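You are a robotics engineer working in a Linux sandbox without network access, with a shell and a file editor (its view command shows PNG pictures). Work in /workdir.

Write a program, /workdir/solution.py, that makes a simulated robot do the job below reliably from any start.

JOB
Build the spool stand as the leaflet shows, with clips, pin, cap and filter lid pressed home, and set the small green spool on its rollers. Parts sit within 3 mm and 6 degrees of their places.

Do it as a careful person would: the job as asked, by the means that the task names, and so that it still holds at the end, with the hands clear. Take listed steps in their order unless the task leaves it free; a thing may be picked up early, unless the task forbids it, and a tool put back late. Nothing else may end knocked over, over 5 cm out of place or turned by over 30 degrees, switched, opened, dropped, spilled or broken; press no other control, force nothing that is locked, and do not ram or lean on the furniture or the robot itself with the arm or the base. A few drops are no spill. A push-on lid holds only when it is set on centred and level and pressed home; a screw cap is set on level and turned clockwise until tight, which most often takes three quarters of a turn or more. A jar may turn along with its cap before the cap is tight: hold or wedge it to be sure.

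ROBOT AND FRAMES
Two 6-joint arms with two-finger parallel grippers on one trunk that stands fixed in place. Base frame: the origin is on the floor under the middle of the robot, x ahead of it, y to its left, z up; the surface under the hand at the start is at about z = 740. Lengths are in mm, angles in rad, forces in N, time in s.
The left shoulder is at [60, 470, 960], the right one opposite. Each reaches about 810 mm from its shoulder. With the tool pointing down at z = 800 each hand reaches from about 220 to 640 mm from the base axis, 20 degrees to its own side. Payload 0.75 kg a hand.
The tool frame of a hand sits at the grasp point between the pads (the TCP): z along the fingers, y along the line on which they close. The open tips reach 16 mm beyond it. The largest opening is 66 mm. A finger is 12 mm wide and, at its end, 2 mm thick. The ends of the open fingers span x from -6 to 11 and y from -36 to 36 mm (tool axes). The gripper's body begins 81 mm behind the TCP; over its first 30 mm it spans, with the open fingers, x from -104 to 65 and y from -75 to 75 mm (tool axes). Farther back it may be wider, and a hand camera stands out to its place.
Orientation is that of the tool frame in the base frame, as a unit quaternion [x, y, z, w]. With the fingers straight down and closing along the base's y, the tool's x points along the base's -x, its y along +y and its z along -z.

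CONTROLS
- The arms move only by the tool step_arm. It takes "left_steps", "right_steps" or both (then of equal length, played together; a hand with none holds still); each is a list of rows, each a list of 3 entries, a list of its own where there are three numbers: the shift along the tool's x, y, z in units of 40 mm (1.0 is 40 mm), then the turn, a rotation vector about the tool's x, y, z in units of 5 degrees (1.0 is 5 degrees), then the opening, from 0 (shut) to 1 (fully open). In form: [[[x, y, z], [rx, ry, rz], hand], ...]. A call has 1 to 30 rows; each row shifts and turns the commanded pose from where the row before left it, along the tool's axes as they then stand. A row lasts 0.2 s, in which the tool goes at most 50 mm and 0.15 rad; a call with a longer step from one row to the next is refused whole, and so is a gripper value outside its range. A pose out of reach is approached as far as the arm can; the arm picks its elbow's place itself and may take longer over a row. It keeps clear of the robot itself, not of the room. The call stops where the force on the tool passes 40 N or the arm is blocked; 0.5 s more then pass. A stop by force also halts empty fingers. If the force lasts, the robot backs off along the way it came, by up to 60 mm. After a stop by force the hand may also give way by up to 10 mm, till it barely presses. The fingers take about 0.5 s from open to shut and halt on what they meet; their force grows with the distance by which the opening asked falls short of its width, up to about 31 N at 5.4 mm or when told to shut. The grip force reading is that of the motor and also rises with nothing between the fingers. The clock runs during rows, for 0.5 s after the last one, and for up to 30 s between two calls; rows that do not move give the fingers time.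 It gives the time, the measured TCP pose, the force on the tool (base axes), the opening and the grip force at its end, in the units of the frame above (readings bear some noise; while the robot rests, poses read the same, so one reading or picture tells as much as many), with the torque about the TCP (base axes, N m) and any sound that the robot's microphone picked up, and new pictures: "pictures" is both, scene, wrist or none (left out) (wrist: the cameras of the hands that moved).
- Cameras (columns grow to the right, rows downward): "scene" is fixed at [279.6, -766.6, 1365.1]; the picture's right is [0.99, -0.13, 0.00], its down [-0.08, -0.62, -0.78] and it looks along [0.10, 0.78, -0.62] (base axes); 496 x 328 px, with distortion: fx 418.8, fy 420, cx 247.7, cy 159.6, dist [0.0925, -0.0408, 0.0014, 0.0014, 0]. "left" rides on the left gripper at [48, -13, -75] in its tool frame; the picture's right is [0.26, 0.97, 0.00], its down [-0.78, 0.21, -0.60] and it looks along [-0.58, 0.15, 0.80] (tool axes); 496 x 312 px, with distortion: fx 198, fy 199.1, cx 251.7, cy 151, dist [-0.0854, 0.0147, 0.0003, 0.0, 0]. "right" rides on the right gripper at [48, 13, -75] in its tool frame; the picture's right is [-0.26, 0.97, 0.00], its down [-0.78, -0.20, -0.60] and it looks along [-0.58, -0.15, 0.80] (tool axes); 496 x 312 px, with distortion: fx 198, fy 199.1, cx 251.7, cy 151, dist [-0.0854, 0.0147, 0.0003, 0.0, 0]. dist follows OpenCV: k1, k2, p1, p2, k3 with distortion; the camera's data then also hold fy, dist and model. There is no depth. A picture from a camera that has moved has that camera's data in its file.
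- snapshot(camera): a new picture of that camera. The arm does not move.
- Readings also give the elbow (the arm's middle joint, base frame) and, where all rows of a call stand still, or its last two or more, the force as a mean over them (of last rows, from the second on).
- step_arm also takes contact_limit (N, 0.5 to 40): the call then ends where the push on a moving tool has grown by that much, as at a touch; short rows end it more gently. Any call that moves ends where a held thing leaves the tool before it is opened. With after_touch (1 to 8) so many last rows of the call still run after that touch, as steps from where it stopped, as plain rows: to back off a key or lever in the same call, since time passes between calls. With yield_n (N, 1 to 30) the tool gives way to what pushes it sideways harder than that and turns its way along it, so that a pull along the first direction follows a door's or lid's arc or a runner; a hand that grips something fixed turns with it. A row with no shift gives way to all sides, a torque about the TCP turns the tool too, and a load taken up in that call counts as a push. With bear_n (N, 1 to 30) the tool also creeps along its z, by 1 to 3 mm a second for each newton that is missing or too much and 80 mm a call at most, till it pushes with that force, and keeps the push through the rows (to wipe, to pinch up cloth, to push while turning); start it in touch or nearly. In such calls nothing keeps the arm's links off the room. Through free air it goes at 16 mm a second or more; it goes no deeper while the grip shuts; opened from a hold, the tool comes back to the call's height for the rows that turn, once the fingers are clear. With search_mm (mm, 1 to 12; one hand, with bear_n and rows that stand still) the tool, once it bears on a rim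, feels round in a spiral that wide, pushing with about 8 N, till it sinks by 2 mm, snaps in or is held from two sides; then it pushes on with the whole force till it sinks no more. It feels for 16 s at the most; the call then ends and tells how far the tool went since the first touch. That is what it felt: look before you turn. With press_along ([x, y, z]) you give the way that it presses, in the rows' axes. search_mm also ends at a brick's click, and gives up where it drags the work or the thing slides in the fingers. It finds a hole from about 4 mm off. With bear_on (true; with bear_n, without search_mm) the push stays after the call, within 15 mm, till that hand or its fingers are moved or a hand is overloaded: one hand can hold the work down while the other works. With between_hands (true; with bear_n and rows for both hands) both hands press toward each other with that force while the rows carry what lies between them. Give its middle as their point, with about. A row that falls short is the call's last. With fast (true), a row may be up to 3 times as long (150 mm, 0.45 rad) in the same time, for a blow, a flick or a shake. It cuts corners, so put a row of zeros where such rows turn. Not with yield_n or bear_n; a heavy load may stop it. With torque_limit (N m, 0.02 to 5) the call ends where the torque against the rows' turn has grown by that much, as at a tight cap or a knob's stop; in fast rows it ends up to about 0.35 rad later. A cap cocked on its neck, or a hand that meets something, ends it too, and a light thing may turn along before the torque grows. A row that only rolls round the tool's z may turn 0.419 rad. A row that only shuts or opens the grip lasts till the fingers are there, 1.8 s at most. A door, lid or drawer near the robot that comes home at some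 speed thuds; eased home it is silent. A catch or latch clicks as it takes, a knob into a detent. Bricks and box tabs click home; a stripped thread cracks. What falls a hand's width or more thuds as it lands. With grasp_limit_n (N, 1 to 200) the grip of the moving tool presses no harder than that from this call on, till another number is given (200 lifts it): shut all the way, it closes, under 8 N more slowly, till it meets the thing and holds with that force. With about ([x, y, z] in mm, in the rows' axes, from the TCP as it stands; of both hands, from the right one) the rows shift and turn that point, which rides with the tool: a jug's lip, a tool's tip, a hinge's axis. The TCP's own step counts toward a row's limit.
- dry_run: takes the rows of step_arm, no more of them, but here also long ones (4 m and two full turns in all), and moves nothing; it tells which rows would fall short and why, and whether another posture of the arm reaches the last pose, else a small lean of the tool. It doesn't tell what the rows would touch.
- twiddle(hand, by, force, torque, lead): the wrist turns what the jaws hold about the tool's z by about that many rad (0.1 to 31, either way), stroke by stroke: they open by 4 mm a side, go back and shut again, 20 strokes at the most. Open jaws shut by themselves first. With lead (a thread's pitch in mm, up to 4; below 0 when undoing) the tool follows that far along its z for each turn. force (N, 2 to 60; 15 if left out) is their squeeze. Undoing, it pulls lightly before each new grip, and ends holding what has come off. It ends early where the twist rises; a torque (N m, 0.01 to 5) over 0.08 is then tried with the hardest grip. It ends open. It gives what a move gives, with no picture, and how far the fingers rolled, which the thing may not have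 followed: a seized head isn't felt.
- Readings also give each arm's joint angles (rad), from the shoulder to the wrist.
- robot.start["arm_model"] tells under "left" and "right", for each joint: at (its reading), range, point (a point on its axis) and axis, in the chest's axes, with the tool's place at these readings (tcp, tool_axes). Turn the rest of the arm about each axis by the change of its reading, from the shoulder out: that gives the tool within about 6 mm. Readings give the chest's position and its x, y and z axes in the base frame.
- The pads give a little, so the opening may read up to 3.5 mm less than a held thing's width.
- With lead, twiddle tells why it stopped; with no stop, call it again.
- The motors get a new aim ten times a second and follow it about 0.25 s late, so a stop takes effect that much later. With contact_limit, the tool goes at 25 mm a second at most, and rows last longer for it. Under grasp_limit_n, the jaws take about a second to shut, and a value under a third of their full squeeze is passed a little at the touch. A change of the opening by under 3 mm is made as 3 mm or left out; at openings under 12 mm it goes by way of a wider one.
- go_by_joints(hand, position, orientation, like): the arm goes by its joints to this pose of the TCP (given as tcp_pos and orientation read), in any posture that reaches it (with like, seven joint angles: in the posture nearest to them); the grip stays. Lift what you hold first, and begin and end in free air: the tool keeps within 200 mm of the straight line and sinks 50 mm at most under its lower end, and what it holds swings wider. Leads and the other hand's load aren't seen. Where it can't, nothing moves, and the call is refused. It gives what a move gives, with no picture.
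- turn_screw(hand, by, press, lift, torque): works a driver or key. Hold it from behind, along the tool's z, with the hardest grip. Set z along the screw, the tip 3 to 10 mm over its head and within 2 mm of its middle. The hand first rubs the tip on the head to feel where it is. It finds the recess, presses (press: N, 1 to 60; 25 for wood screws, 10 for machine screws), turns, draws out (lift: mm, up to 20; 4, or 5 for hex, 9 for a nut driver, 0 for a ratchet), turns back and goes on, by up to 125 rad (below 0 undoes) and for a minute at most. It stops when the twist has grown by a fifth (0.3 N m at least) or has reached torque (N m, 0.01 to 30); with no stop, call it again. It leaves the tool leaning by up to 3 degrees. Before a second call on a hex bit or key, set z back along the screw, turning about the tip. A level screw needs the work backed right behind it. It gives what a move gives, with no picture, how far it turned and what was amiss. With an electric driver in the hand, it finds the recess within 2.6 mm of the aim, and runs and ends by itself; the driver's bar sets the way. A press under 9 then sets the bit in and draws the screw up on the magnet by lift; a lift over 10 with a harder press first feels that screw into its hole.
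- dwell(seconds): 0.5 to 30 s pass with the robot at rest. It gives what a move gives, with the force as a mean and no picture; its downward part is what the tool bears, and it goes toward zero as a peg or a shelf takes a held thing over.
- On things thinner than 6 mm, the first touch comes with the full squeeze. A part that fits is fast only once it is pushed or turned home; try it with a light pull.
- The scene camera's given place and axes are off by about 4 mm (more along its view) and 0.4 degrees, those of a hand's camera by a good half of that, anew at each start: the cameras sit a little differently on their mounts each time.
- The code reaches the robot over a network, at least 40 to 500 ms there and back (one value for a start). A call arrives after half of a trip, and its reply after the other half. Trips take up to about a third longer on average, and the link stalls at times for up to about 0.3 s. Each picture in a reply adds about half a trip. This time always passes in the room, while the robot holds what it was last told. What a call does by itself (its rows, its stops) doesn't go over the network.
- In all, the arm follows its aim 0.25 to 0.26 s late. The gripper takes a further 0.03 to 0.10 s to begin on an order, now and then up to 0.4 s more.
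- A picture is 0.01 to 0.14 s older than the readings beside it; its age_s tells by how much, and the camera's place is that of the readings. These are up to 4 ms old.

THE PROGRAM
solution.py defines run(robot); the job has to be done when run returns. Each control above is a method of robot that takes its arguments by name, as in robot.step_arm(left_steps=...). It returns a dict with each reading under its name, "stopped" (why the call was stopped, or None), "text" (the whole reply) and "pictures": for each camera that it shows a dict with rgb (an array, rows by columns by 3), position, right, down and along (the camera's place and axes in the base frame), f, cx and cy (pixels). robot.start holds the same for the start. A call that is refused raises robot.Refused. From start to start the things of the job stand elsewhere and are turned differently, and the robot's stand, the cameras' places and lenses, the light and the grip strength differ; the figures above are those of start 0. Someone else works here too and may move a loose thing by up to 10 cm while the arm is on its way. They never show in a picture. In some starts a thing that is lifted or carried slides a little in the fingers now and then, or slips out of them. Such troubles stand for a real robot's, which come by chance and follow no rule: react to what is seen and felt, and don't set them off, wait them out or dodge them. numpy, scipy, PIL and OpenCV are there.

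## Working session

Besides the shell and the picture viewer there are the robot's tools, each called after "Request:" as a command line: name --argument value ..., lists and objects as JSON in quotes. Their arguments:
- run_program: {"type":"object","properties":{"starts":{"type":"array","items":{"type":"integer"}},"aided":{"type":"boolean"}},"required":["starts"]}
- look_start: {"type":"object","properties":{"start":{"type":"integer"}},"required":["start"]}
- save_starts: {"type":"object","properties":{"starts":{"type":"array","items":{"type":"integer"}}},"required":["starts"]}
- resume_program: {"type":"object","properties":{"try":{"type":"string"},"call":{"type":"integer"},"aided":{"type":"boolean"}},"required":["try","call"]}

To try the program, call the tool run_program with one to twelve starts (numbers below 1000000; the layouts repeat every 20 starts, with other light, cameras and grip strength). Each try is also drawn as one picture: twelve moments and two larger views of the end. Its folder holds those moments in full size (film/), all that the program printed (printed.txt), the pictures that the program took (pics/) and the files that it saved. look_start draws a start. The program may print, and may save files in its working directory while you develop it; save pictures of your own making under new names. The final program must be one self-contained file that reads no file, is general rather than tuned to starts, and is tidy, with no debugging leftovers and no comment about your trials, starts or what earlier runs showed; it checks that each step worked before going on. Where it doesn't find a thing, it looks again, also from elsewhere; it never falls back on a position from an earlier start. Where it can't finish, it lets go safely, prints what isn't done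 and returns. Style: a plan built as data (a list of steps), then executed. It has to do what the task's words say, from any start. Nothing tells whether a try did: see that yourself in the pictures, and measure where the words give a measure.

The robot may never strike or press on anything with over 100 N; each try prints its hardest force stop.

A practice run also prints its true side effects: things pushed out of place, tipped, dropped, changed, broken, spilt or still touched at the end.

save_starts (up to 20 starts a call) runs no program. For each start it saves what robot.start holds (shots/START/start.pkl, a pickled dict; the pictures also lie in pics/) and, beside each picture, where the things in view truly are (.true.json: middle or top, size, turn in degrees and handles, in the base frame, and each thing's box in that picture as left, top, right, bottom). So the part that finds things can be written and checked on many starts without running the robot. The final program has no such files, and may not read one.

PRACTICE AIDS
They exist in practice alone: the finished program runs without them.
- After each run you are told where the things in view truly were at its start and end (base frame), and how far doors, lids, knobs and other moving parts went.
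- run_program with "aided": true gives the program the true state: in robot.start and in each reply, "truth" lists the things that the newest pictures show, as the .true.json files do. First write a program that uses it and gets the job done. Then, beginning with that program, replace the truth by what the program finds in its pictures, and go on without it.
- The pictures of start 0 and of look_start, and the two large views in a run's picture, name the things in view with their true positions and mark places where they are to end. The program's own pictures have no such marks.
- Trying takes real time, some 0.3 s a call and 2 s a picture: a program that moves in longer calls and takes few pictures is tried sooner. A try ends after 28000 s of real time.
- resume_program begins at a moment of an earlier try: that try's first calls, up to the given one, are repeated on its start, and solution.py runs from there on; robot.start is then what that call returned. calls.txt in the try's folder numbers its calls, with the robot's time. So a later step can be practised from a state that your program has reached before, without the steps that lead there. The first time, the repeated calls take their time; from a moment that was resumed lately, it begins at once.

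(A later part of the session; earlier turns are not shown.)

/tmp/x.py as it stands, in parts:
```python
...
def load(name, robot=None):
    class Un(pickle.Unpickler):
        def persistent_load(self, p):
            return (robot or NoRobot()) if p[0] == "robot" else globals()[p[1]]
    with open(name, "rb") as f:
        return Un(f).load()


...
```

```bash
cd /workdir && cat src/m_fit.py
```

```text
# ---------------------------------------------------------------- fitting one part

PLAY = spread((0.4, 0.3, 0.3), (1.5, 0.3, 0.3))
IN_SOCKET, ON_ROLLERS = spread((0.4, 0.4, 2), (2.5, 2.5, 1.5)), spread((0.5, 3, 1), (0.3, 0.3, 3))
# Offsets of successive tries: along the camera's view, in which a held part's place is least sure, and across it.
ASIDE = [(0, 0), (0, 0), (1.5, 0), (-1.5, 0), (0, 0), (0, 1.3), (0, -1.3), (3, 0), (-3, 0),
         (1.8, 1.3), (-1.8, -1.3), (1.8, -1.3), (-1.8, 1.3), (0, 0)]
BERTHS = [(x, y) for x in (65, 90) for y in both(24)]


class Fitting:
    """One attempt at one step: a part is chosen, fetched, put in its place, and checked."""

    def __init__(self, shop, step, attempt):
        self.shop, self.sight, self.belief = shop, shop.sight, shop.belief
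        self.step, self.part, self.attempt = step, step.part, attempt
        self.hand = self.body = self.grip = self.hold = self.seat = self.origin = None
        self.bed, self.aside, self.slant, self.spare = shop.base, (0, 0), -step.slant, JOINT_SPARE
        self.unseen = 0

    def run(self, candidates):
        self.choose(candidates)
        self.approach()
        try:
            self.pick()
            self.bring()
            self.insert()
        except (Trouble, self.hand.robot.Refused):
            self.put_back()
            raise
        self.let_go(self.shop.base)
        self.look_after()
        if self.step.tamp and not self.hand.snapped:
            self.tamp()
        self.check()

    def hindrance(self, hand, T, opening, body):
        """A price for working in this pose, rising as the hand nears things or the ends of its reach."""
        if not all(within_reach(hand.side, pose_, self.spare) for pose_ in (T, raised(T, 30), drawn_back(T, 30))):
            return np.inf
        if carry(T, GRIPPER_BODY)[:, 2].min() < TRAY_Z + 14 or drawn_back(T, HAND_LENGTH)[0, 3] < TRUNK_X - 40:
            return np.inf
        q, room = joints_for(hand.side, T), self.shop.clearance(hand, T, opening, body)
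        return max(0, 12 - room) ** 2 / 2 + 25 * max(0, 0.9 - q[2]) + 1.5 * abs(q[5]) + overhang(T) / 5

    def seat_price(self, hand, T, grip, body):
        return self.hindrance(hand, T, grip.width + 8, body) + 0.4 * (np.pi - tilt(T)) / DEG

    def grips(self, body):
        return self.part.grips if body.upright else self.part.steep_grips

    def seats(self, body):
        return self.part.seats(self.step.place)

    def ways(self, hand, body):
        """Each way for a hand to take a body to its place, with its price first."""
        seats = self.seats(body)
        for grip in self.grips(body):
            prices = {}
            for held, price in grip.holds():
                price += self.hindrance(hand, body.pose @ held, grip.opening, body)
                for seat in seats if np.isfinite(price) else []:
                    T = self.shop.base.pose @ seat @ held
                    key = tuple(np.round(T.ravel(), 2))
                    if key not in prices:
                        prices[key] = self.seat_price(hand, T, grip, body)
                    if np.isfinite(prices[key]):
                        yield price + prices[key], hand, body, grip, held, seat

    def choose(self, candidates):
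        candidates = [body for body in candidates if body.carrier is self.shop.base] or candidates
        for body in candidates:
            body.value = min((body.value @ spin(Y, roll * DEG) for roll in self.part.rolls), key=tilt)
        for self.spare in np.outer((1, 0.6, 0.3), JOINT_SPARE):
            ways = [way for hand in self.shop.hands.values() for body in candidates for way in self.ways(hand, body)]
            if ways:
                break
        else:
            raise Trouble("no hand reaches both the part and its place")
        self.spare = 0.6 * self.spare
        _, self.hand, self.body, self.grip, self.hold, self.seat = min(ways, key=lambda way: way[0])
        price = min(way[0] for way in ways)  # dev
        log('==', self.step.name, self.hand.side, 'price %.0f lean %.0f/%.0f' % (price, np.arccos(-(self.body.pose @ self.hold)[2, 2]) / DEG, np.arccos(-(self.seat @ self.hold)[2, 2]) / DEG) + '*' * (self.grip is not self.part.grips[0]))  # dev
        self.shop.use(self.hand.side)

    def spot(self, sees):
        """Whether the part is seen in the newest picture, or else from other sides, from where the hand comes back."""
        hand, here = self.hand, self.hand.pose
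        if sees():
            return True
        seen = any(self.shop.look_at(hand, self.body.position[:2], 160, swing) and sees() for swing in (30, -30))
        log('spot', seen); shot(self.shop, hand, self.body.kind + '_spot', True)  # dev
        self.shop.travel(hand, here, here[2, 3])
        return seen

    def sees_loose(self):
        hand, body = self.hand, self.body
        seen = self.sight.track(hand, body, STRAYED)
        return (not seen or body.kind == "clip") and self.sight.relocate(hand, body) or seen

    def sees_seated(self):
        self.sight.track(self.hand, self.shop.base, NUDGED)
        return self.sight.track_seated(self.hand, self.body, inverse(self.shop.base.pose) @ self.place(),
                                       ON_ROLLERS if self.step.within else IN_SOCKET)

    def approach(self):
        """Goes over the part and makes sure from close by that it is there as believed."""
        hand, body, expected = self.hand, self.body, self.body.pose
        hand.grip, T = self.grip.opening, drawn_back(expected @ self.hold, 50)
        self.shop.travel(hand, lifted(hand.side, T, T[2, 3]), T[2, 3], look=True)
        seen = self.spot(self.sees_loose if body.carrier is None else self.sees_seated)
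        off = gap(expected, body.pose)
        log('hover', seen, '%.2f' % self.sight.worth, fmt(off)); shot(self.shop, hand, body.kind + '_hover', True)  # dev
        if not seen:
            self.lose()
        round_ = body.kind not in SYMMETRY and body.upright
        if not seen or np.linalg.norm(off[:2]) > 7 or (abs(off[5]) > 8 * DEG and not round_):
            raise Trouble("the part is not as it was")
        if round_:
            self.hold = spin(Z, -off[5]) @ self.hold
            self.seat = self.seat @ spin(Z, off[5])

    def lose(self):
        self.shop.forget(self.body)
        self.sight.fallen.add(self.part.kind)

    def pick(self):
        hand, body = self.hand, self.body
        self.origin = body.kind, body.pose
        hand.go(drawn_back(body.pose @ self.hold, 25), body.pose @ self.hold, speed=80, look=True)
        if not self.sight.track(hand, body, STRAYED) and self.sight.missing(hand, body):
            raise Trouble("the part is no longer there")
        log('around', self.sight.worth > 0, '%.2f' % self.sight.worth, fmt(gap(hand.pose, body.pose @ self.hold))); shot(self.shop, hand, body.kind + '_around', True)  # dev
        hand.settle(body.pose @ self.hold, 1.3)
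        if np.linalg.norm(gap(hand.pose, body.pose @ self.hold)[:3]) > 6:
            raise Trouble("the fingers do not get round the part")
        hand.set_grip(0, look=True)
        self.belief.doubt(body, spread((1.0, 1.0, 0.2), (0.7, 0.7, 1.5)))
        self.sight.track(hand, body, NUDGED)
        log('shut', hand.opening, hand.reply[hand.side + '_finger_force'], self.sight.worth > 0, '%.2f' % self.sight.worth, fmt(gap(hand.pose, body.pose @ self.hold))); shot(self.shop, hand, body.kind + '_shut', True)  # dev
        self.expect_held()
        if body.kind != "holder":
            self.sight.vacated.append((body.position, body.shape.radius + 15))
        self.origin, body.kind = (body.kind, body.pose), self.part.kind
        self.belief.hand_over(body, hand)
        self.belief.doubt(body, spread(0.3, 1.0))
        hand.go(raised(hand.pose, 30), speed=80, free=False)
        self.expect_held()

    def expect_held(self):
        if not self.grip.fills(self.hand):
            raise Trouble("the part is not in the fingers")

    def place(self):
        """The part's place in the room, as the part that it rides on stands now."""
        place, guide = self.bed.pose @ self.seat, self.guide()
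        if guide is None:
            return place
        return pose((guide.pose @ inverse(self.shop.seats[guide]) @ self.seat)[:3, 3], place[:3, :3])

    def guide(self):
        guides = [body for body in self.shop.seats if body.kind == self.step.rides_on]
        return min(guides, key=lambda body: np.linalg.norm((body.value - self.seat)[:3, 3]), default=None)

    def goal(self, height, along=0.0, slant=0.0):
        """The tool's pose with the part this high above its place; a slant lowers the end that lies along."""
        T = self.place() @ shift(along) @ spin(Y, slant * DEG) @ inverse(self.body.value)
        return shift(*carry(spin(Z, heading(T)), (*self.aside, height))) @ T

    def entry(self, height):
        """The goal on the way in, on which a slanted part keeps its low corner clear of the seat's end."""
        return self.goal(height, -0.8 * self.slant, self.slant)

    def height(self):
        return self.body.position[2] - self.place()[2, 3]

    def sight_seat(self):
        """Tracks the base and the guide in the newest picture."""
        self.expect_held()
        self.belief.doubt(self.shop.base, spread((0.2, 0.2, 0), (0, 0, 0.1)))
        self.sight.track(self.hand, self.shop.base, NUDGED)
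        worths = [self.sight.worth]  # dev
        if self.guide() is not None:
            self.belief.doubt(self.guide(), PLAY / 2)
            self.sight.track(self.hand, self.guide())
            worths += [self.sight.worth]  # dev
        log('seat', ' '.join('%.2f' % w for w in worths), fmt(gap(self.place(), self.body.pose))); shot(self.shop, self.hand, self.body.kind + '_seat', True)  # dev

    def sight_load(self):
        """Tracks the held part in the newest picture; a part that stays out of sight needs a new grip."""
        self.belief.doubt(self.body, spread((0.1, 0.03, 0.05), (0.1, 0.3, 0.1)))
        self.unseen = 0 if self.sight.track_load(self.hand, self.body) else self.unseen + 1
        log('load %.2f' % self.sight.worth, fmt(gap(inverse(self.hold), self.body.value))); shot(self.shop, self.hand, self.body.kind + '_load', True)  # dev
        if self.unseen > 4 or self.shop.clearance(self.hand, self.goal(self.step.end), self.grip.width, self.body) < 0:
            raise Trouble("the part has shifted in the fingers")

    def above(self):
        return lifted(self.hand.side, self.goal(0), self.goal(self.step.mouth + 32)[2, 3])

    def carry_over(self):
        """Takes the part over its seat, turned another way if it is held so that the planned one has become hard."""
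        def price(seat):
            return self.seat_price(self.hand, self.shop.base.pose @ seat @ inverse(self.body.value), self.grip, self.body)

        seat = min([self.seat] + self.part.seats(self.step.place), key=lambda way: price(way) - 30 * (way is self.seat))
        if price(seat) > 250:
            raise Trouble("the place cannot be reached with the part held like this")
        if seat is not self.seat: log('reseat %.0f -> %.0f' % (price(self.seat), price(seat)))  # dev
        self.seat = seat
        self.shop.use(self.hand.side)
        self.shop.travel(self.hand, self.above(), self.above()[2, 3], look=True)
        self.expect_held()

    def bring(self):
        """Carries the part over its seat, and follows the base if that has been moved meanwhile."""
        self.carry_over()
        self.shop.see_base(self.hand)
        if self.shop.working != self.hand.side or self.astray():
            self.carry_over()

    def astray(self):
        off = gap(self.hand.pose, self.above())
        return np.linalg.norm(off[:2]) > 15 or np.linalg.norm(off[3:]) > 8 * DEG

    def aim(self):
        """From over the seat: looks at the seat and the part, and moves on until the part hangs right."""
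        for _ in range(3):
            self.sight_seat()
            self.sight_load()
            if not self.astray():
                return
            self.carry_over()

    def insert(self):
        """Puts the part home, aiming anew whenever it catches; one that keeps wedging in its slot is left to drop."""
        step, presses = self.step, 0
        for retries, self.aside in enumerate(ASIDE):
            if self.enter() and self.lower():
                if not step.press or self.press() or step.tamp:
                    return
                presses += 1
            if step.rides_on and self.unjam() or step.press and self.ease():
                return
            if step.slant and retries and self.height() < step.mouth - 8:
                return
            self.back_off()
            if presses == 4:
                break
        raise Trouble("the part does not go home")

    def unjam(self):
        """Lets a part that may be canted in its seat right itself, lest it lift its guide; tells whether it then goes home."""
        if self.height() > self.step.mouth - 2:
            return False
        self.hand.slacken()
        self.body.value = inverse(self.hand.pose) @ pose(self.body.position, self.place()[:3, :3])
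        log('slack', self.hand.opening, fmt(gap(self.place(), self.body.pose)), self.hand.force, notes(self.hand))  # dev
        return self.lower() and self.press()

    def ease(self):
        """Takes the push off and lifts a little; tells whether the part snapped in just then, and if so sets it down again."""
        self.hand.go(raised(self.hand.pose, 6), speed=30, free=False)
        log('ease', fmt(gap(self.place(), self.body.pose)), self.hand.force, notes(self.hand))  # dev
        if self.hand.snapped:
            self.hand.go(self.goal(-1), speed=30, free=False)
        return self.hand.snapped

    def back_off(self):
        hand = self.hand
        hand.go(self.entry(self.step.mouth + 7), self.above(), speed=80, look=not hand.adrift, free=not hand.adrift)
        if hand.adrift:
            hand.resync()
            hand.go(self.above(), look=True)

    def sink(self, goal, height, gate):
        """Sends the part down to a height, and pushes if it stops just short of the gate; tells whether it passed that."""
        for push, short in ((0, np.inf), (5, 2.5)):
            if 0 < self.height() - gate < short and not self.hand.snapped:
                self.hand.go(goal(self.height() - 2.5 if push else height), speed=30, push=push, free=False)
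                log('try', '%.1f' % gate, fmt(gap(self.place(), self.body.pose)), self.hand.force, notes(self.hand))  # dev
                self.expect_held()
        return self.hand.snapped or self.height() < gate

    def enter(self):
        """Lowers the part past the mouth of its seat; a slanted one slides to the seat's end to get its other corner in."""
        def at_end(height):
            return self.goal(height, 0.5 * self.slant, self.slant)

        def elbow_bend(slant):
            return min(joints_for(hand.side, self.goal(step.mouth, slant=slant))[2], 0.7)

        hand, step = self.hand, self.step
        self.aim()
        self.slant = max((-self.slant, self.slant), key=elbow_bend)
        hand.go(self.entry(step.mouth + 7), speed=60, look=True)
        self.sight_seat()
        gate = max(step.mouth - 3.5, step.tight + 2)
        hand.settle(self.entry(step.mouth + 5), (0.8, 0.8, 3))
        log('aim', fmt(gap(self.entry(0), hand.pose)))  # dev
        if step.seek:
            return self.seek(gate)
        entered = self.sink(self.entry, step.mouth - 5.5, gate)
        if entered and self.slant:
            hand.go(at_end(step.mouth - 6), speed=15, free=False)
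            return self.sink(at_end, step.mouth - 12, step.mouth - 9)
        return entered

    def seek(self, gate):
        """Sets the part on the mouth of its seat and, unless it drops in at once, feels round for the way in."""
        self.hand.go(self.goal(self.step.mouth - 4), speed=30, free=False)
        log('try', '%.1f' % gate, fmt(gap(self.place(), self.body.pose)), self.hand.force, notes(self.hand))  # dev
        if self.height() > gate:
            self.hand.feel_round(self.step.seek)
            log('search', '%.1f' % gate, fmt(gap(self.place(), self.body.pose)), self.hand.force, notes(self.hand))  # dev
        self.expect_held()
        return self.hand.snapped or self.height() < gate

    def centre(self, height):
        """Over a seat with play, which will not guide the part, brings it to rest right over its place."""
        if self.step.within and height > self.step.end:
            self.hand.settle(self.goal(height), (self.step.within / 2, self.step.within / 2, 3))

    def lower(self):
        """Takes the part down in stages to where it rests, gets tight or is let go; tells whether it got there."""
        for height in np.linspace(self.height(), self.step.end, int(max(self.height() - self.step.end, 0) / 10) + 2)[1:]:
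            self.centre(height)
            if not self.sink(self.goal, height - 1.5, height + 2.5):
                return False
        return True

    def bear_down(self, goal, height, force):
        """Pushes harder and harder, till a snap is heard or the fingers slide past; tells whether it snapped."""
        for push in np.arange(8, force + 1, 6):
            if not self.hand.snapped and height() > -6:
                self.hand.go(goal(height() - 2), speed=30, push=push, free=False)
                log('press', push, fmt(gap(goal(0), self.hand.pose)), self.hand.force, notes(self.hand))  # dev
        return self.hand.snapped

    def press(self):
        self.bear_down(self.goal, self.height, self.step.press)
        self.expect_held()
        return self.hand.snapped

    def tamp(self):
        """Presses a part that stands loose in its seat home with the shut finger tips, as upright as they can."""
        def goal(height, lean):
            tips = hold(spot + height * Z, heading(hand.pose) + np.pi, lean)
            return tips @ shift(np.clip(-35 * lean, -3, 3))

        hand, top = self.hand, self.body.shape.high[2] * Z
        spot = np.r_[carry(self.body.pose, top)[:2], carry(self.place(), top)[2]]
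        leans = [lean * DEG for lean in range(0, 46, 3) if within_reach(hand.side, goal(0, lean * DEG))]
        if not leans or self.body.pose[2, 2] < np.cos(7 * DEG):
            raise Trouble("the part does not stand upright in its seat")
        over = partial(goal, lean=leans[0])
        hand.go(over(35), speed=80, free=not hand.adrift)
        hand.set_grip(0)
        hand.resync()
        hand.settle(over(self.step.tight + 7), 1.2)
        hand.go(over(self.step.tight - 2), speed=30, free=False)
        log('tamp', fmt(gap(over(0), hand.pose)))  # dev
        self.bear_down(over, lambda: gap(over(0), hand.pose)[2], self.step.tamp)
        hand.go(over(15), speed=60, free=False)
        hand.grip = self.grip.opening
        hand.go(over(35), speed=60, look=True)
        self.look_after()

    def let_go(self, carrier):
        hand = self.hand
        if self.body.carrier is hand:
            self.belief.hand_over(self.body, carrier)
        hand.go(hand.pose, free=False)
        hand.set_grip(max(self.grip.width + min(self.grip.room, 12), hand.grip))
        hand.go(drawn_back(hand.pose, 45), speed=80, look=True, free=False)

    def put_back(self):
        """Takes a part that is still in the fingers back to where it came from, and into its rest there."""
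        hand, body, (kind, place) = self.hand, self.body, self.origin
        if body.carrier is hand and self.grip.fills(hand):
            self.step = Step("part back in its rest", self.part, (0, 0, 0), max(self.step.mouth, 13), within=2)
            self.bed, self.seat, self.aside = Body(None, place), np.eye(4), (0, 0)
            self.shop.use(hand.side)
            self.shop.travel(hand, self.above(), 900.0)
            with suppress(Trouble):
                for self.aside in ASIDE:
                    self.centre(self.step.mouth + 4)
                    if self.lower():
                        break
        lost, body.kind = not self.grip.fills(hand), kind
        self.let_go(None)
        if lost:
            self.lose()

    def look_after(self):
        """Tracks the part that has been left in its seat, from its side if a slant would not show end-on."""
        hand, body = self.hand, self.body
        self.shop.use(hand.side)
        body.value = inverse(self.shop.base.pose) @ raised(self.place(), 0 if hand.snapped else self.step.tight)
        if body.kind in ASKEW:
            across = wrap(heading(body.pose) + np.pi / 2 - bearing(hand.side, body.position), np.pi) / DEG
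            hand.grip = FULL_OPENING
            self.shop.look_at(hand, body.position[:2], 170, np.clip(across, -50, 50))
        self.unseen = int(not (self.sees_seated() if hand.snapped else self.spot(self.sees_seated)))
        log('left', not self.unseen, '%.2f' % self.sight.worth, fmt(gap(self.seat, body.value)), 'snapped' * hand.snapped); shot(self.shop, hand, body.kind + '_left', True)  # dev

    def check(self):
        """Makes sure that the part sits in its place; from then on it counts as part of the stand."""
        hand, body, step = self.hand, self.body, self.step
        if step.press and not hand.snapped:
            raise Trouble("the part has not snapped home")
        if not hand.snapped and self.unseen:
            self.lose()
            raise Trouble("the part is not to be seen in its place")
        if not hand.snapped and self.height() > 3:
            raise Trouble("the part stands proud of its place")
        ends = (body.value - self.seat)[1, 3] + np.array(both(0.75 * NOTCH_X)) * body.value[0, 1]
        if step.within and np.abs(ends).max() > step.within + 0.3 * self.attempt:
            raise Trouble("the part sits off its middle")
        self.shop.seats[body] = body.value = self.seat
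        self.belief.reset(body, PLAY)


class LayingOut(Fitting):
    """A toppled part is laid on the base, turned so that a steeply leaning hand has room to take it from there."""

    def run(self, candidates):
        self.choose(candidates)
        self.approach()
        try:
            self.pick()
            self.origin = self.body.kind, self.shop.base.pose @ self.seat
        finally:
            self.put_back()
        self.shop.laid_out = self.body
        self.belief.doubt(self.body, spread((3, 3, 0.5), (1, 1, 3)))
        self.shop.review(self.hand, self.body.position[:2])

    def grips(self, body):
        return self.part.flat_grips

    def seats(self, body):
        def price(seat):
            lying = Body(body.kind, self.shop.base.pose @ seat)
            return min((way[0] for taker in self.shop.hands.values() for way in onward.ways(taker, lying)), default=np.inf)

        onward = Fitting(self.shop, self.step, self.attempt)
        level = max(TOPPLED[body.kind], key=lambda attitude: attitude[2, :3] @ body.pose[2, :3]) @ shift(*-body.shape.middle)
        height = -carry(level, body.shape.corners)[:, 2].min()
        seats = [flat(*berth, height, yaw * DEG) @ level for berth in BERTHS for yaw in range(0, 360, 45)]
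        prices = [price(seat) for seat in seats]
        return [seat for seat, cost in zip(seats, prices) if cost < min(prices) + 25]
```

```bash
cd /workdir && cat src/l_shop.py; cat dev/harness.py
```

```text
# ---------------------------------------------------------------- the workshop

FAMILIES = (("cheek",), ("roller",), ("spool",), ("clip",), ("pot", "lid"), ("wad", "cap"), ("pulley",), ("holder",))
OTHER = {"left": "right", "right": "left"}
CRUISE_Z, ABOVE_ALL_Z = 950.0, 912.0
COMFORT_REACH, ELBOW_ROOM, TRUNK_X = 585.0, 185.0, 210.0
NUDGED = spread((4, 4, 0), (0, 0, 4))
STRAYED = spread((4, 4, 2), (0.5, 0.5, 4))
BASE_HOLDS = [((POT_X, 32.3 * side, -11), yaw, 50.0) for side in (1, -1) for yaw in (0, np.pi)] + [
    ((94.2, 0, -11), yaw, 66.0) for yaw in both(np.pi / 2)]


class Trouble(Exception):
    """Something went wrong that a fresh attempt may mend."""


def lattice(*extents):
    return np.stack(np.meshgrid(*[np.linspace(a, b, 2 + int((b - a) / 14)) for a, b in extents]), -1).reshape(-1, 3)


GRIPPER_BODY = np.vstack([lattice((-17, 17), (-75, 75), (-100, -81)), lattice((20, 65), (-24, 24), (-90, -68)),
                          lattice((-104, 25), (-28, 28), (-140, -103))])
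FINGER_SKIN = np.vstack([FINGER_TIP + t * (FINGER_WAIST - FINGER_TIP) for t in np.linspace(0, 1, 9)] + [FINGER_ROOT])


def hand_points(opening):
    return np.vstack([GRIPPER_BODY] + [(FINGER_SKIN + (0, opening / 2, 0)) * (1, side, 1) for side in (1, -1)])


def overhang(T):
    """How far the gripper reaches past the work, toward the leaflet that leans back behind it."""
    return max(0.0, (carry(T, GRIPPER_BODY) @ (1, 0, -0.3)).max() + 0.3 * TABLE_Z - 590)


def raised(T, height):
    return shift(z=height) @ T


def drawn_back(T, distance):
    return T @ shift(z=-distance)


def lifted(side, T, height):
    """The pose at this height above another, drawn in toward the shoulder if it would be out of reach."""
    T = raised(T, max(0.0, height - T[2, 3]))
    wrist = T[:3, 3] - HAND_LENGTH * T[:3, 2] - shoulder(side)
    level = np.sqrt(max(594.0 ** 2 - wrist[2] ** 2, 0.0))
    return shift(*(wrist[:2] * min(0.0, level / np.linalg.norm(wrist[:2]) - 1))) @ T


def bearing(side, point):
    away = point - shoulder(side)
    return np.arctan2(away[1], away[0])


def viewpoint(hand, target, height, swing, least_lean=-10):
    """A tool pose whose camera looks at a point from this height, swung aside from the shoulder's line of sight."""
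    for lean in np.arange(least_lean, 41, 5) * DEG:
        camera = downward(bearing(hand.side, target) + swing, lean) @ hand.camera.value
        camera[:3, 3] = target + camera[:3, 2] * height / camera[2, 2]
        if within_reach(hand.side, camera @ inverse(hand.camera.value)):
            return camera @ inverse(hand.camera.value)
    return None


def lean_needed(side, places, point, yaws):
    """The least lean (degrees) that brings a point of the base within reach, leaning along one of these yaws."""
    away = spots(places, np.array([point]))[:, 0] - shoulder(side)[:2]
    far = np.linalg.norm(away, axis=1)
    along = far if yaws is None else np.max(
        [away[:, 0] * np.cos(places[:, 2] + yaw) + away[:, 1] * np.sin(places[:, 2] + yaw) for yaw in yaws], 0)
    room = COMFORT_REACH ** 2 - far ** 2 + along ** 2
    needed = np.where(room > 0, along - np.sqrt(np.abs(room)), HAND_LENGTH)
    return np.arcsin(np.clip(needed / HAND_LENGTH, 0, 1)) / DEG


def awkwardness(places):
    along, square = (0, np.pi), np.arange(4) * np.pi / 2
    leans = np.array([lean_needed("left", places, (CRADLE_X, y), along) for y in both(SLOT_Y)]
                     + [lean_needed("left", places, (CRADLE_X + x, 0), None) for x in both(NOTCH_X)]
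                     + [lean_needed("right", places, (CRADLE_X + x, y), square) for x in both(NOTCH_X) for y in both(SLOT_Y)]
                     + [lean_needed("right", places, (x, 0), None) for x in (POT_X, PIN_X)])
    return leans.max(0) + 0.4 * leans.mean(0)


class Shop:
    """The two hands and what they know of the table."""

    def __init__(self, robot):
        self.belief, self.ground = Belief(), Ground()
        self.hands = {side: Hand(robot, side, self.belief) for side in OTHER}
        self.sight = Sight(self.belief, self.hands.values())
        self.base, self.base_found = Body("base", flat(420, 0, DECK_Z)), False
        self.working, self.laid_out, self.seats = None, None, {}
        for hand in self.hands.values():
            self.sight.calibrate_camera(hand)

    def use(self, side):
        """The hand of this side, once the other one is out of its way."""
        if self.working != side:
            self.park(self.hands[OTHER[side]])
            self.working = side
        return self.hands[side]

    def park(self, hand):
        self.travel(hand, shift(330, 0.8 * shoulder(hand.side)[1], 1000) @ downward(0), CRUISE_Z)

    def loose(self, *kinds):
        """The parts of these kinds that are not built in yet, those that were seen most often first."""
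        bodies = [body for body in self.sight.bodies if body.kind in kinds and body not in self.seats]
        return sorted(bodies, key=lambda body: -body.sightings)

    def loads(self, hand):
        return [body for body in self.sight.bodies if body.carrier is hand]

    def travel(self, hand, goal, height, look=False):
        """Goes up, across and down to a pose, at this height or as much higher as the things in the way need."""
        for height in height + np.arange(8) * 20:
            ways = [lifted(hand.side, hand.pose, height), lifted(hand.side, goal, height)]
            if min(self.clearance(hand, T, hand.grip) for T in hand.path(*ways, 130.0)) > 22:
                break
        if hand.adrift:
            hand.go(ways.pop(0), speed=200.0, free=False)
            hand.resync()
        return hand.go(*ways, goal, speed=200.0, look=look)

    def clearance(self, hand, T, opening, ignored=None):
        """How near the hand and its load come to any known thing in this pose."""
        loads = [body for body in self.loads(hand) if body is not ignored]
        points = carry(T, np.vstack([hand_points(opening)] + [
            carry(load.value, lattice(*zip(load.shape.low, load.shape.high))) for load in loads]))
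        near = [body for body in self.sight.bodies if body not in loads + [ignored]
                and np.linalg.norm(body.position - T[:3, 3]) < 170 + body.shape.radius]
        return min([solid.distance(carry(inverse(body.pose), points)).min()
                    for body in near for solid in body.shape.solids if not solid.cut] + [50.0])

    def look_at(self, hand, target, height, swing):
        """Takes a picture of a point of the table, from above the spool's height if that might stand anywhere."""
        lowest = TABLE_Z if self.sight.of_kind("spool") else ABOVE_ALL_Z
        self.use(hand.side)
        for height in height + np.arange(6) * 20:
            T = viewpoint(hand, np.array([*target, TRAY_Z]), height, swing * DEG)
            if T is not None and T[2, 3] > lowest and self.clearance(hand, T, hand.grip) > 25:
                return self.travel(hand, T, min(T[2, 3], CRUISE_Z), look=True)
        return False

    def watch(self, hand):
        """Has the other hand look at the base and this hand's load, and withdraw again; tells whether it saw the base."""
        other, target = self.hands[OTHER[hand.side]], np.r_[hand.position[:2], DECK_Z + 40]
        arm, along = KDTree(arm_points(hand.side, hand.pose)), heading(self.base.pose) - bearing(other.side, target)
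        swings = sorted(np.arange(-75, 76, 15) * DEG, key=lambda swing: abs(wrap(swing - along, np.pi)))
        for T in filter(np.any, (viewpoint(other, target, height, swing, 15) for swing in swings for height in (180, 210))):
            points = arm_points(other.side, T)
            if arm.query(points)[0].min() > ELBOW_ROOM and points[-6:, 0].min() > TRUNK_X and not overhang(T):
                other.grip = FULL_OPENING
                self.travel(other, T, T[2, 3], look=True)
                seen = self.sight.track(other, self.base, SHOVED) or self.sight.relocate(other, self.base)
                log('watch', seen, '%.0f %.2f' % (wrap(heading(T) - heading(self.base.pose), np.pi) / DEG, self.sight.worth), notes(other)); shot(self, other, 'watch', True)  # dev
                for load in self.loads(hand) * seen:
                    self.belief.doubt(load, spread(0.3, 0.3))
                    self.sight.track(other, load)
                self.park(other)
                return seen
        log('nowatch')  # dev
        return False

    def take_stock(self, hand):
        """Brings what is known of the loose things up to date with the hand's picture."""
        if self.base_found:
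            self.sight.track(hand, self.base, SHOVED, recalibrate=True)
        else:
            self.base_found = self.sight.relocate(hand, self.base)
        for body in self.sight.bodies:
            if body.carrier is None and body is not self.base and np.linalg.norm(body.position - hand.position) < 330:
                drift = SHOVED if body.kind == "spool" else STRAYED
                if not self.sight.track(hand, body, drift) and self.sight.missing(hand, body):
                    self.forget(body)
        for family in FAMILIES:
            self.discover(hand, family)
        self.sight.mask_whole_fingers(hand)
        self.ground.add(hand, self.base if self.base_found else None)
        shot(self, hand, 'stock')  # dev

    def discover(self, hand, family):
        """Takes in new parts of one colour. Where one kind seems too many, its look-alikes are told apart afresh."""
        for kind in family if len(family) > 1 else ():
            for body in self.loose(kind) if len(self.sight.of_kind(kind)) > KIT[kind] else ():
                self.forget(body)
        built = Counter(body.kind for body in self.seats)
        kinds = [kind for kind in family if built[kind] < max(KIT[kind], 1)]
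        if kinds:
            self.sight.discover(hand, kinds)

    def forget(self, body):
        log('forget', body.kind, body.position)  # dev
        self.belief.drop(body)
        self.seats.pop(body, None)

    def knows(self, count, kinds):
        """Whether so many loose parts are known; one that may have fallen anyhow needs a second sighting."""
        return count <= sum(body.sightings > 0 or body.kind not in self.sight.fallen for body in self.loose(*kinds))

    def review(self, hand, place):
        """Has a fresh look at what is around a place."""
        if self.look_at(hand, place, 220, 0):
            self.take_stock(hand)

    def look_around(self, side, views, until=lambda: False):
        """Looks from one viewpoint after another, unless what is sought is known."""
        sign = 1 if side == "left" else -1
        for x, y, height, swing in views:
            if not until() and self.look_at(self.hands[side], (x, sign * y), height, sign * swing):
                self.take_stock(self.hands[side])

    def search(self, side, near, found):
        """Looks for something with this hand, around a place first, and then with the other hand."""
        for side in (side, OTHER[side]):
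            x, y = near[0], near[1] * (1 if side == "left" else -1)
            views = sorted(SURVEY + SEARCH, key=lambda view: np.hypot(view[0] - x, view[1] - y))
            self.look_around(side, [(x, y, 220, swing) for swing in (40, -40, 0) if y > -120] + views, found)
        return found()

    def find_base(self, side):
        if not self.search(side, self.base.position, lambda: self.base_found):
            raise Trouble("the base is nowhere to be seen")

    def see_base(self, hand):
        """Tracks the base in the newest picture, or else from farther off; tells whether that picture served."""
        if self.sight.track(hand, self.base, SHOVED):
            return True
        log('base unseen %.2f' % self.sight.worth); shot(self, hand, 'nobase', True)  # dev
        if not (self.loads(hand) and self.watch(hand)):
            self.base_found = False
            self.find_base(OTHER[hand.side] if self.loads(hand) else hand.side)
        return False

    def place_of_base(self):
        return np.r_[self.base.position[:2], heading(self.base.pose)]

    def best_base_hold(self, route):
        """The hand and hold that take the base farthest along its route."""
        options = []
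        for side in self.hands:
            for point, yaw, opening in BASE_HOLDS:
                outer = np.array([point[:2]]) + unit(np.array([point[0] - POT_X, point[1]])) * (opening / 2 + 4)
                room = self.ground.room_at(spots(route, outer))[:, 0]
                for lean in np.arange(-20, 31, 10) * DEG:
                    grip, count = hold(point, yaw, lean), 0
                    tools = [flat(x, y, DECK_Z, turn) @ grip for x, y, turn in route]
                    if not within_reach(side, raised(tools[0], 50)) or room[0] < 3:
                        continue
                    while (count < len(route) and within_reach(side, tools[count]) and room[count] > 1 and
                           abs(joints_for(side, tools[count])[5] - joints_for(side, tools[max(count - 1, 0)])[5]) < 1):
                        count += 1
                    options.append((count - 0.1 * abs(lean) / DEG, count, side, grip, opening))
        return max(options, key=lambda option: option[0], default=(0, 0, None, None, 0))[1:]

    def position_base(self):
        """Slides the base over the bare table to where both hands reach all its seats with ease."""
        worthwhile = 4
        for _ in range(8):
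            self.find_base("right")
            self.ground.draw()
            route = self.ground.route(self.place_of_base(), awkwardness)
            now, then = awkwardness(route[[0, -1]])
            count, side, grip, opening = self.best_base_hold(route)
            log('route', len(route), route[0] * (1, 1, 1 / DEG), route[-1] * (1, 1, 1 / DEG), '%.0f -> %.0f' % (now, then), count, side)  # dev
            if now < then + worthwhile or count < 2:
                return
            hand = self.use(side)
            if self.grasp_base(hand, grip, opening):
                try:
                    self.drag_base(hand, route[:count])
                finally:
                    hand.set_grip(opening)
                hand.go(raised(hand.pose, 60), look=True, free=False)
                if self.see_base(hand):
                    self.take_stock(hand)
                worthwhile += 2

    def grasp_base(self, hand, grip, opening):
        """Grips the base between its pot hole and its rim, unless it has been moved meanwhile."""
        hand.grip, expected = opening, self.base.pose
        self.travel(hand, raised(expected @ grip, 50), 880.0, look=True)
        for _ in range(4):
            if not self.see_base(hand) or np.abs(gap(expected, self.base.pose) / NUDGED.clip(1e-2)).max() > 3:
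                return False
            above = raised(self.base.pose @ grip, 22)
            if (np.abs(gap(hand.pose, above)[:3]) < (1.5, 1.5, 4)).all():
                break
            hand.settle(above, (1.5, 1.5, 4), look=True)
        hand.go(self.base.pose @ grip, speed=60, free=False)
        log('base down', fmt(gap(hand.pose, self.base.pose @ grip)))  # dev
        if gap(self.base.pose @ grip, hand.pose)[2] < 5:
            hand.set_grip(0)
            if hand.opening > 25:
                return True
            hand.set_grip(opening)
        hand.go(raised(hand.pose, 40), free=False)
        return False

    def drag_base(self, hand, route):
        self.belief.doubt(self.base, spread((1.5, 1.5, 0), (0, 0, 1)))
        grip = inverse(self.base.pose) @ hand.pose
        tools = [flat(x, y, DECK_Z, turn) @ grip for x, y, turn in route]
        moving, lead = hand.go(*tools, speed=60, free=False), np.zeros(6)
        for _ in range(3):
            behind = gap(hand.pose, tools[-1]) * (1, 1, 0, 0, 0, 1)
            if moving and np.linalg.norm(behind[:2]) > 4:
                lead += 0.8 * behind
                moving = hand.go(nudge(tools[-1], lead), speed=40, free=False)
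                log('slid', fmt(gap(hand.pose, tools[-1])), hand.force)  # dev
        T = hand.pose @ inverse(grip)
        log('slid', fmt(gap(T, flat(*route[-1, :2], DECK_Z, route[-1, 2]))), hand.force, notes(hand))  # dev
        self.base.value = flat(T[0, 3], T[1, 3], DECK_Z, heading(T))
        self.belief.doubt(self.base, spread((6, 6, 0), (0, 0, 4)))
        hand.go(hand.pose, free=False)




# ================================================================ DEV HARNESS
import io, pickle, time, traceback, os
np.set_printoptions(suppress=True, precision=1, linewidth=170)


TAPS = []
REPLIES = []


class Tap:
    def __init__(self, robot, calls=0):
        self._robot, self.calls, self.pics, self.last = robot, calls, 0, robot.start
        TAPS[:] = [self]

    def __getattr__(self, name):
        f = getattr(self._robot, name)
        if name not in ("step_arm", "dwell", "go_by_joints", "snapshot", "dry_run", "twiddle"):
            return f

        def call(*a, **k):
            self.calls += 1
            r = f(*a, **k)
            self.last = r
            REPLIES.append((self.calls, name, k, r))
            self.pics += len(r.get("pictures") or {})
            return r
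        return call


class Pk(pickle.Pickler):
    def persistent_id(self, o):
        if isinstance(o, Tap) or type(o).__name__ == 'NoRobot':
            return ("robot", "")
        if isinstance(o, type) and globals().get(o.__name__) is o and o.__module__ == __name__:
            return ("cls", o.__name__)
        return None


class NoRobot:
    calls = 0


def dump(obj, name):
    with open(name, "wb") as f:
        Pk(f, 4).dump(obj)


def load(name, robot=None):
    class Un(pickle.Unpickler):
        def persistent_load(self, p):
            return (robot or NoRobot()) if p[0] == "robot" else globals()[p[1]]
    with open(name, "rb") as f:
        return Un(f).load()


def _view_state(v):
    d = dict(v.__dict__)
    d["light"] = np.float16(d["light"])
    return d


def _view_restore(v, d):
    v.__dict__.update(d)
    v.light = np.float32(v.light)


View.__getstate__, View.__setstate__ = _view_state, _view_restore
Hand.__getstate__ = lambda h: {**h.__dict__, "reply": {k: v for k, v in h.reply.items() if k != "pictures"}}


def draw(hand, sightings, scale=2, hidden=True):
    v = hand.view
    im = (np.clip(v.light, 0, 1) ** (1 / 2.4) * 255).astype(np.uint8)[..., ::-1].copy()
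    im = cv2.resize(im, None, fx=scale, fy=scale, interpolation=cv2.INTER_CUBIC)
    for b, e in sightings:
        T = inverse(hand.camera.pose) @ b.pose
        px = v.project(carry(T, e.points))
        good = (np.abs(e.misses(v, T)[0]) < 1) & (e.strength > 0.1) if e.strength is not None else np.ones(len(px), bool)
        for p, g in zip(px, good):
            cv2.circle(im, tuple(int(a) for a in np.rint(((p + 0.5) * scale - 0.5) * 8)), 6, (0, 255, 0) if g else (0, 0, 255), -1, cv2.LINE_AA, 3)
    return im[::-1, ::-1].copy()


def overlay(sight, hand, scale=2, bodies=None):
    out = []
    sight.mask_fingers(hand)
    for b in (sight.bodies if bodies is None else bodies):
        placed = sight.placed(hand, b)
        if carry(placed[0][1], b.shape.middle)[2] > 10:
            e = visible_edges(hand.view, placed, 0)
            if len(e.points) > 1:
                e.search(hand.view, placed[0][1], 2)
                out.append((b, e))
    return draw(hand, out, scale)


def shot(shop, hand, tag, state=False):
    if hand.view is None:
        return
    name = "v%04d_%s" % (hand.robot.calls, tag)
    cv2.imwrite(name + ".jpg", overlay(shop.sight, hand), [cv2.IMWRITE_JPEG_QUALITY, 88])
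    if state:
        shots, shop.ground.shots = shop.ground.shots, []
        dump(shop, name + ".pkl")
        shop.ground.shots = shots


def fmt(g):
    return "[%.1f %.1f %.1f | %.1f %.1f %.1f]" % (*g[:3], *(np.asarray(g[3:]) / DEG))


def raw(hand, tag):
    cv2.imwrite("r%04d_%s.png" % (hand.robot.calls, tag), hand.reply["pictures"][hand.side]["rgb"][::-1, ::-1, 2::-1])


def resume(robot, path):
    robot = Tap(robot, int(''.join(c for c in os.path.basename(path) if c.isdigit())[:4]))
    return robot, load('/workdir/runs/' + path, robot)


def notes(hand):
    return ' / '.join(l for l in hand.reply['text'].split('\n') if not l.startswith(('left_', 'right_', 'chest', 'time_s')) and 'joints allow' not in l and 'picture' not in l and 'stops so far' not in l)


LOG = []
_send = Hand.send


def _logged_send(self, commands, look=False, **options):
    ok = _send(self, commands, look, **options)
    r = self.reply
    LOG.append(dict(call=self.robot.calls, side=self.side, command=self.command, reading=self.reading, force=self.force, pose=self.pose,
                    torque=np.array(r[self.side + "_torque"]), notes=notes(self), options=options, t=r["time_s"], ok=ok, last=commands[-1]))
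    return ok


Hand.send = _logged_send


def save_log():
    pickle.dump(LOG, open('log.pkl', 'wb'))
    pickle.dump([TAPS[0]._robot.start] + REPLIES, open('replies.pkl', 'wb'))


def log(*a):
    print('%3d' % (TAPS[0].calls if TAPS else 0), *a)


def finish(shop):
    save_log()
    for side in ('right', 'left'):
        pass
    print('.' + '\n' * 2500)
```

```bash
cd /workdir && cat > tmp/sp.py <<'E'
import sys,glob,pickle,re,numpy as np
out=[]
for tag in sys.argv[1:]:
  for d in sorted(glob.glob(f'runs/{tag}_start*')):
    try: R=pickle.load(open(d+'/replies.pkl','rb'))
    except Exception as e: continue
    last={}
    for it in R[1:]:
        r=it[3]
        if r.get('pictures') and r.get('truth'):
            t=r['truth']; t=t if isinstance(t,list) else t.get('things',t)
            names=[x['name'] for x in t]
            if 'small green spool' in names and 'spool stand base' in names:
                last=(it[0],t,r)
    if not last: continue
    c,t,r=last
    if not out: print([x for x in t if 'spool' in x['name']][:2])
    b=[x for x in t if x['name']=='spool stand base'][0]; s=[x for x in t if x['name']=='small green spool'][0]
    key=[k for k in b if 'turn' in k][0]
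    a=np.radians(b[key]); dd=np.array(s['middle'])-b['middle']
    p=np.array([dd[0]*np.cos(a)+dd[1]*np.sin(a),-dd[0]*np.sin(a)+dd[1]*np.cos(a)])
    side=list(r['pictures'])[0]; cam=np.array(r['pictures'][side]['position'])-b['middle']
    cp=np.array([cam[0]*np.cos(a)+cam[1]*np.sin(a)+47.5,-cam[0]*np.sin(a)+cam[1]*np.cos(a),cam[2]])
    L=[l for l in open(d+'/printed.txt') if ' left ' in l][-1].strip()
    print(d[5:],c,'x %.1f y %.1f z %.1f yaw %.1f'%(p[0]+47.5,p[1],dd[2],(s[key]-b[key]+90)%180-90),side,cp.round(0),L)
    out.append(p[1])
print(np.mean(out),np.std(out),len(out))
E
python3 tmp/sp.py 059 063 066
```

```text
[{'name': 'spool stand base', 'centre': [423.0, -13.0, 750.0], 'size': [245.0, 100.0, 20.0], 'yaw': -24.0, 'tilt': 0, 'foot_top_z': [740.0, 760.0]}, {'name': 'spool roller', 'centre': [345.0, 22.0, 780.0], 'size': [28.0, 28.0, 80.0], 'yaw': -25.0, 'tilt': 90, 'foot_top_z': [763.0, 796.0]}]Traceback (most recent call last):
  File "/workdir/tmp/sp.py", line 19, in <module>
    key=[k for k in b if 'turn' in k][0]
        ~~~~~~~~~~~~~~~~~~~~~~~~~~~~~^^^
IndexError: list index out of range
```

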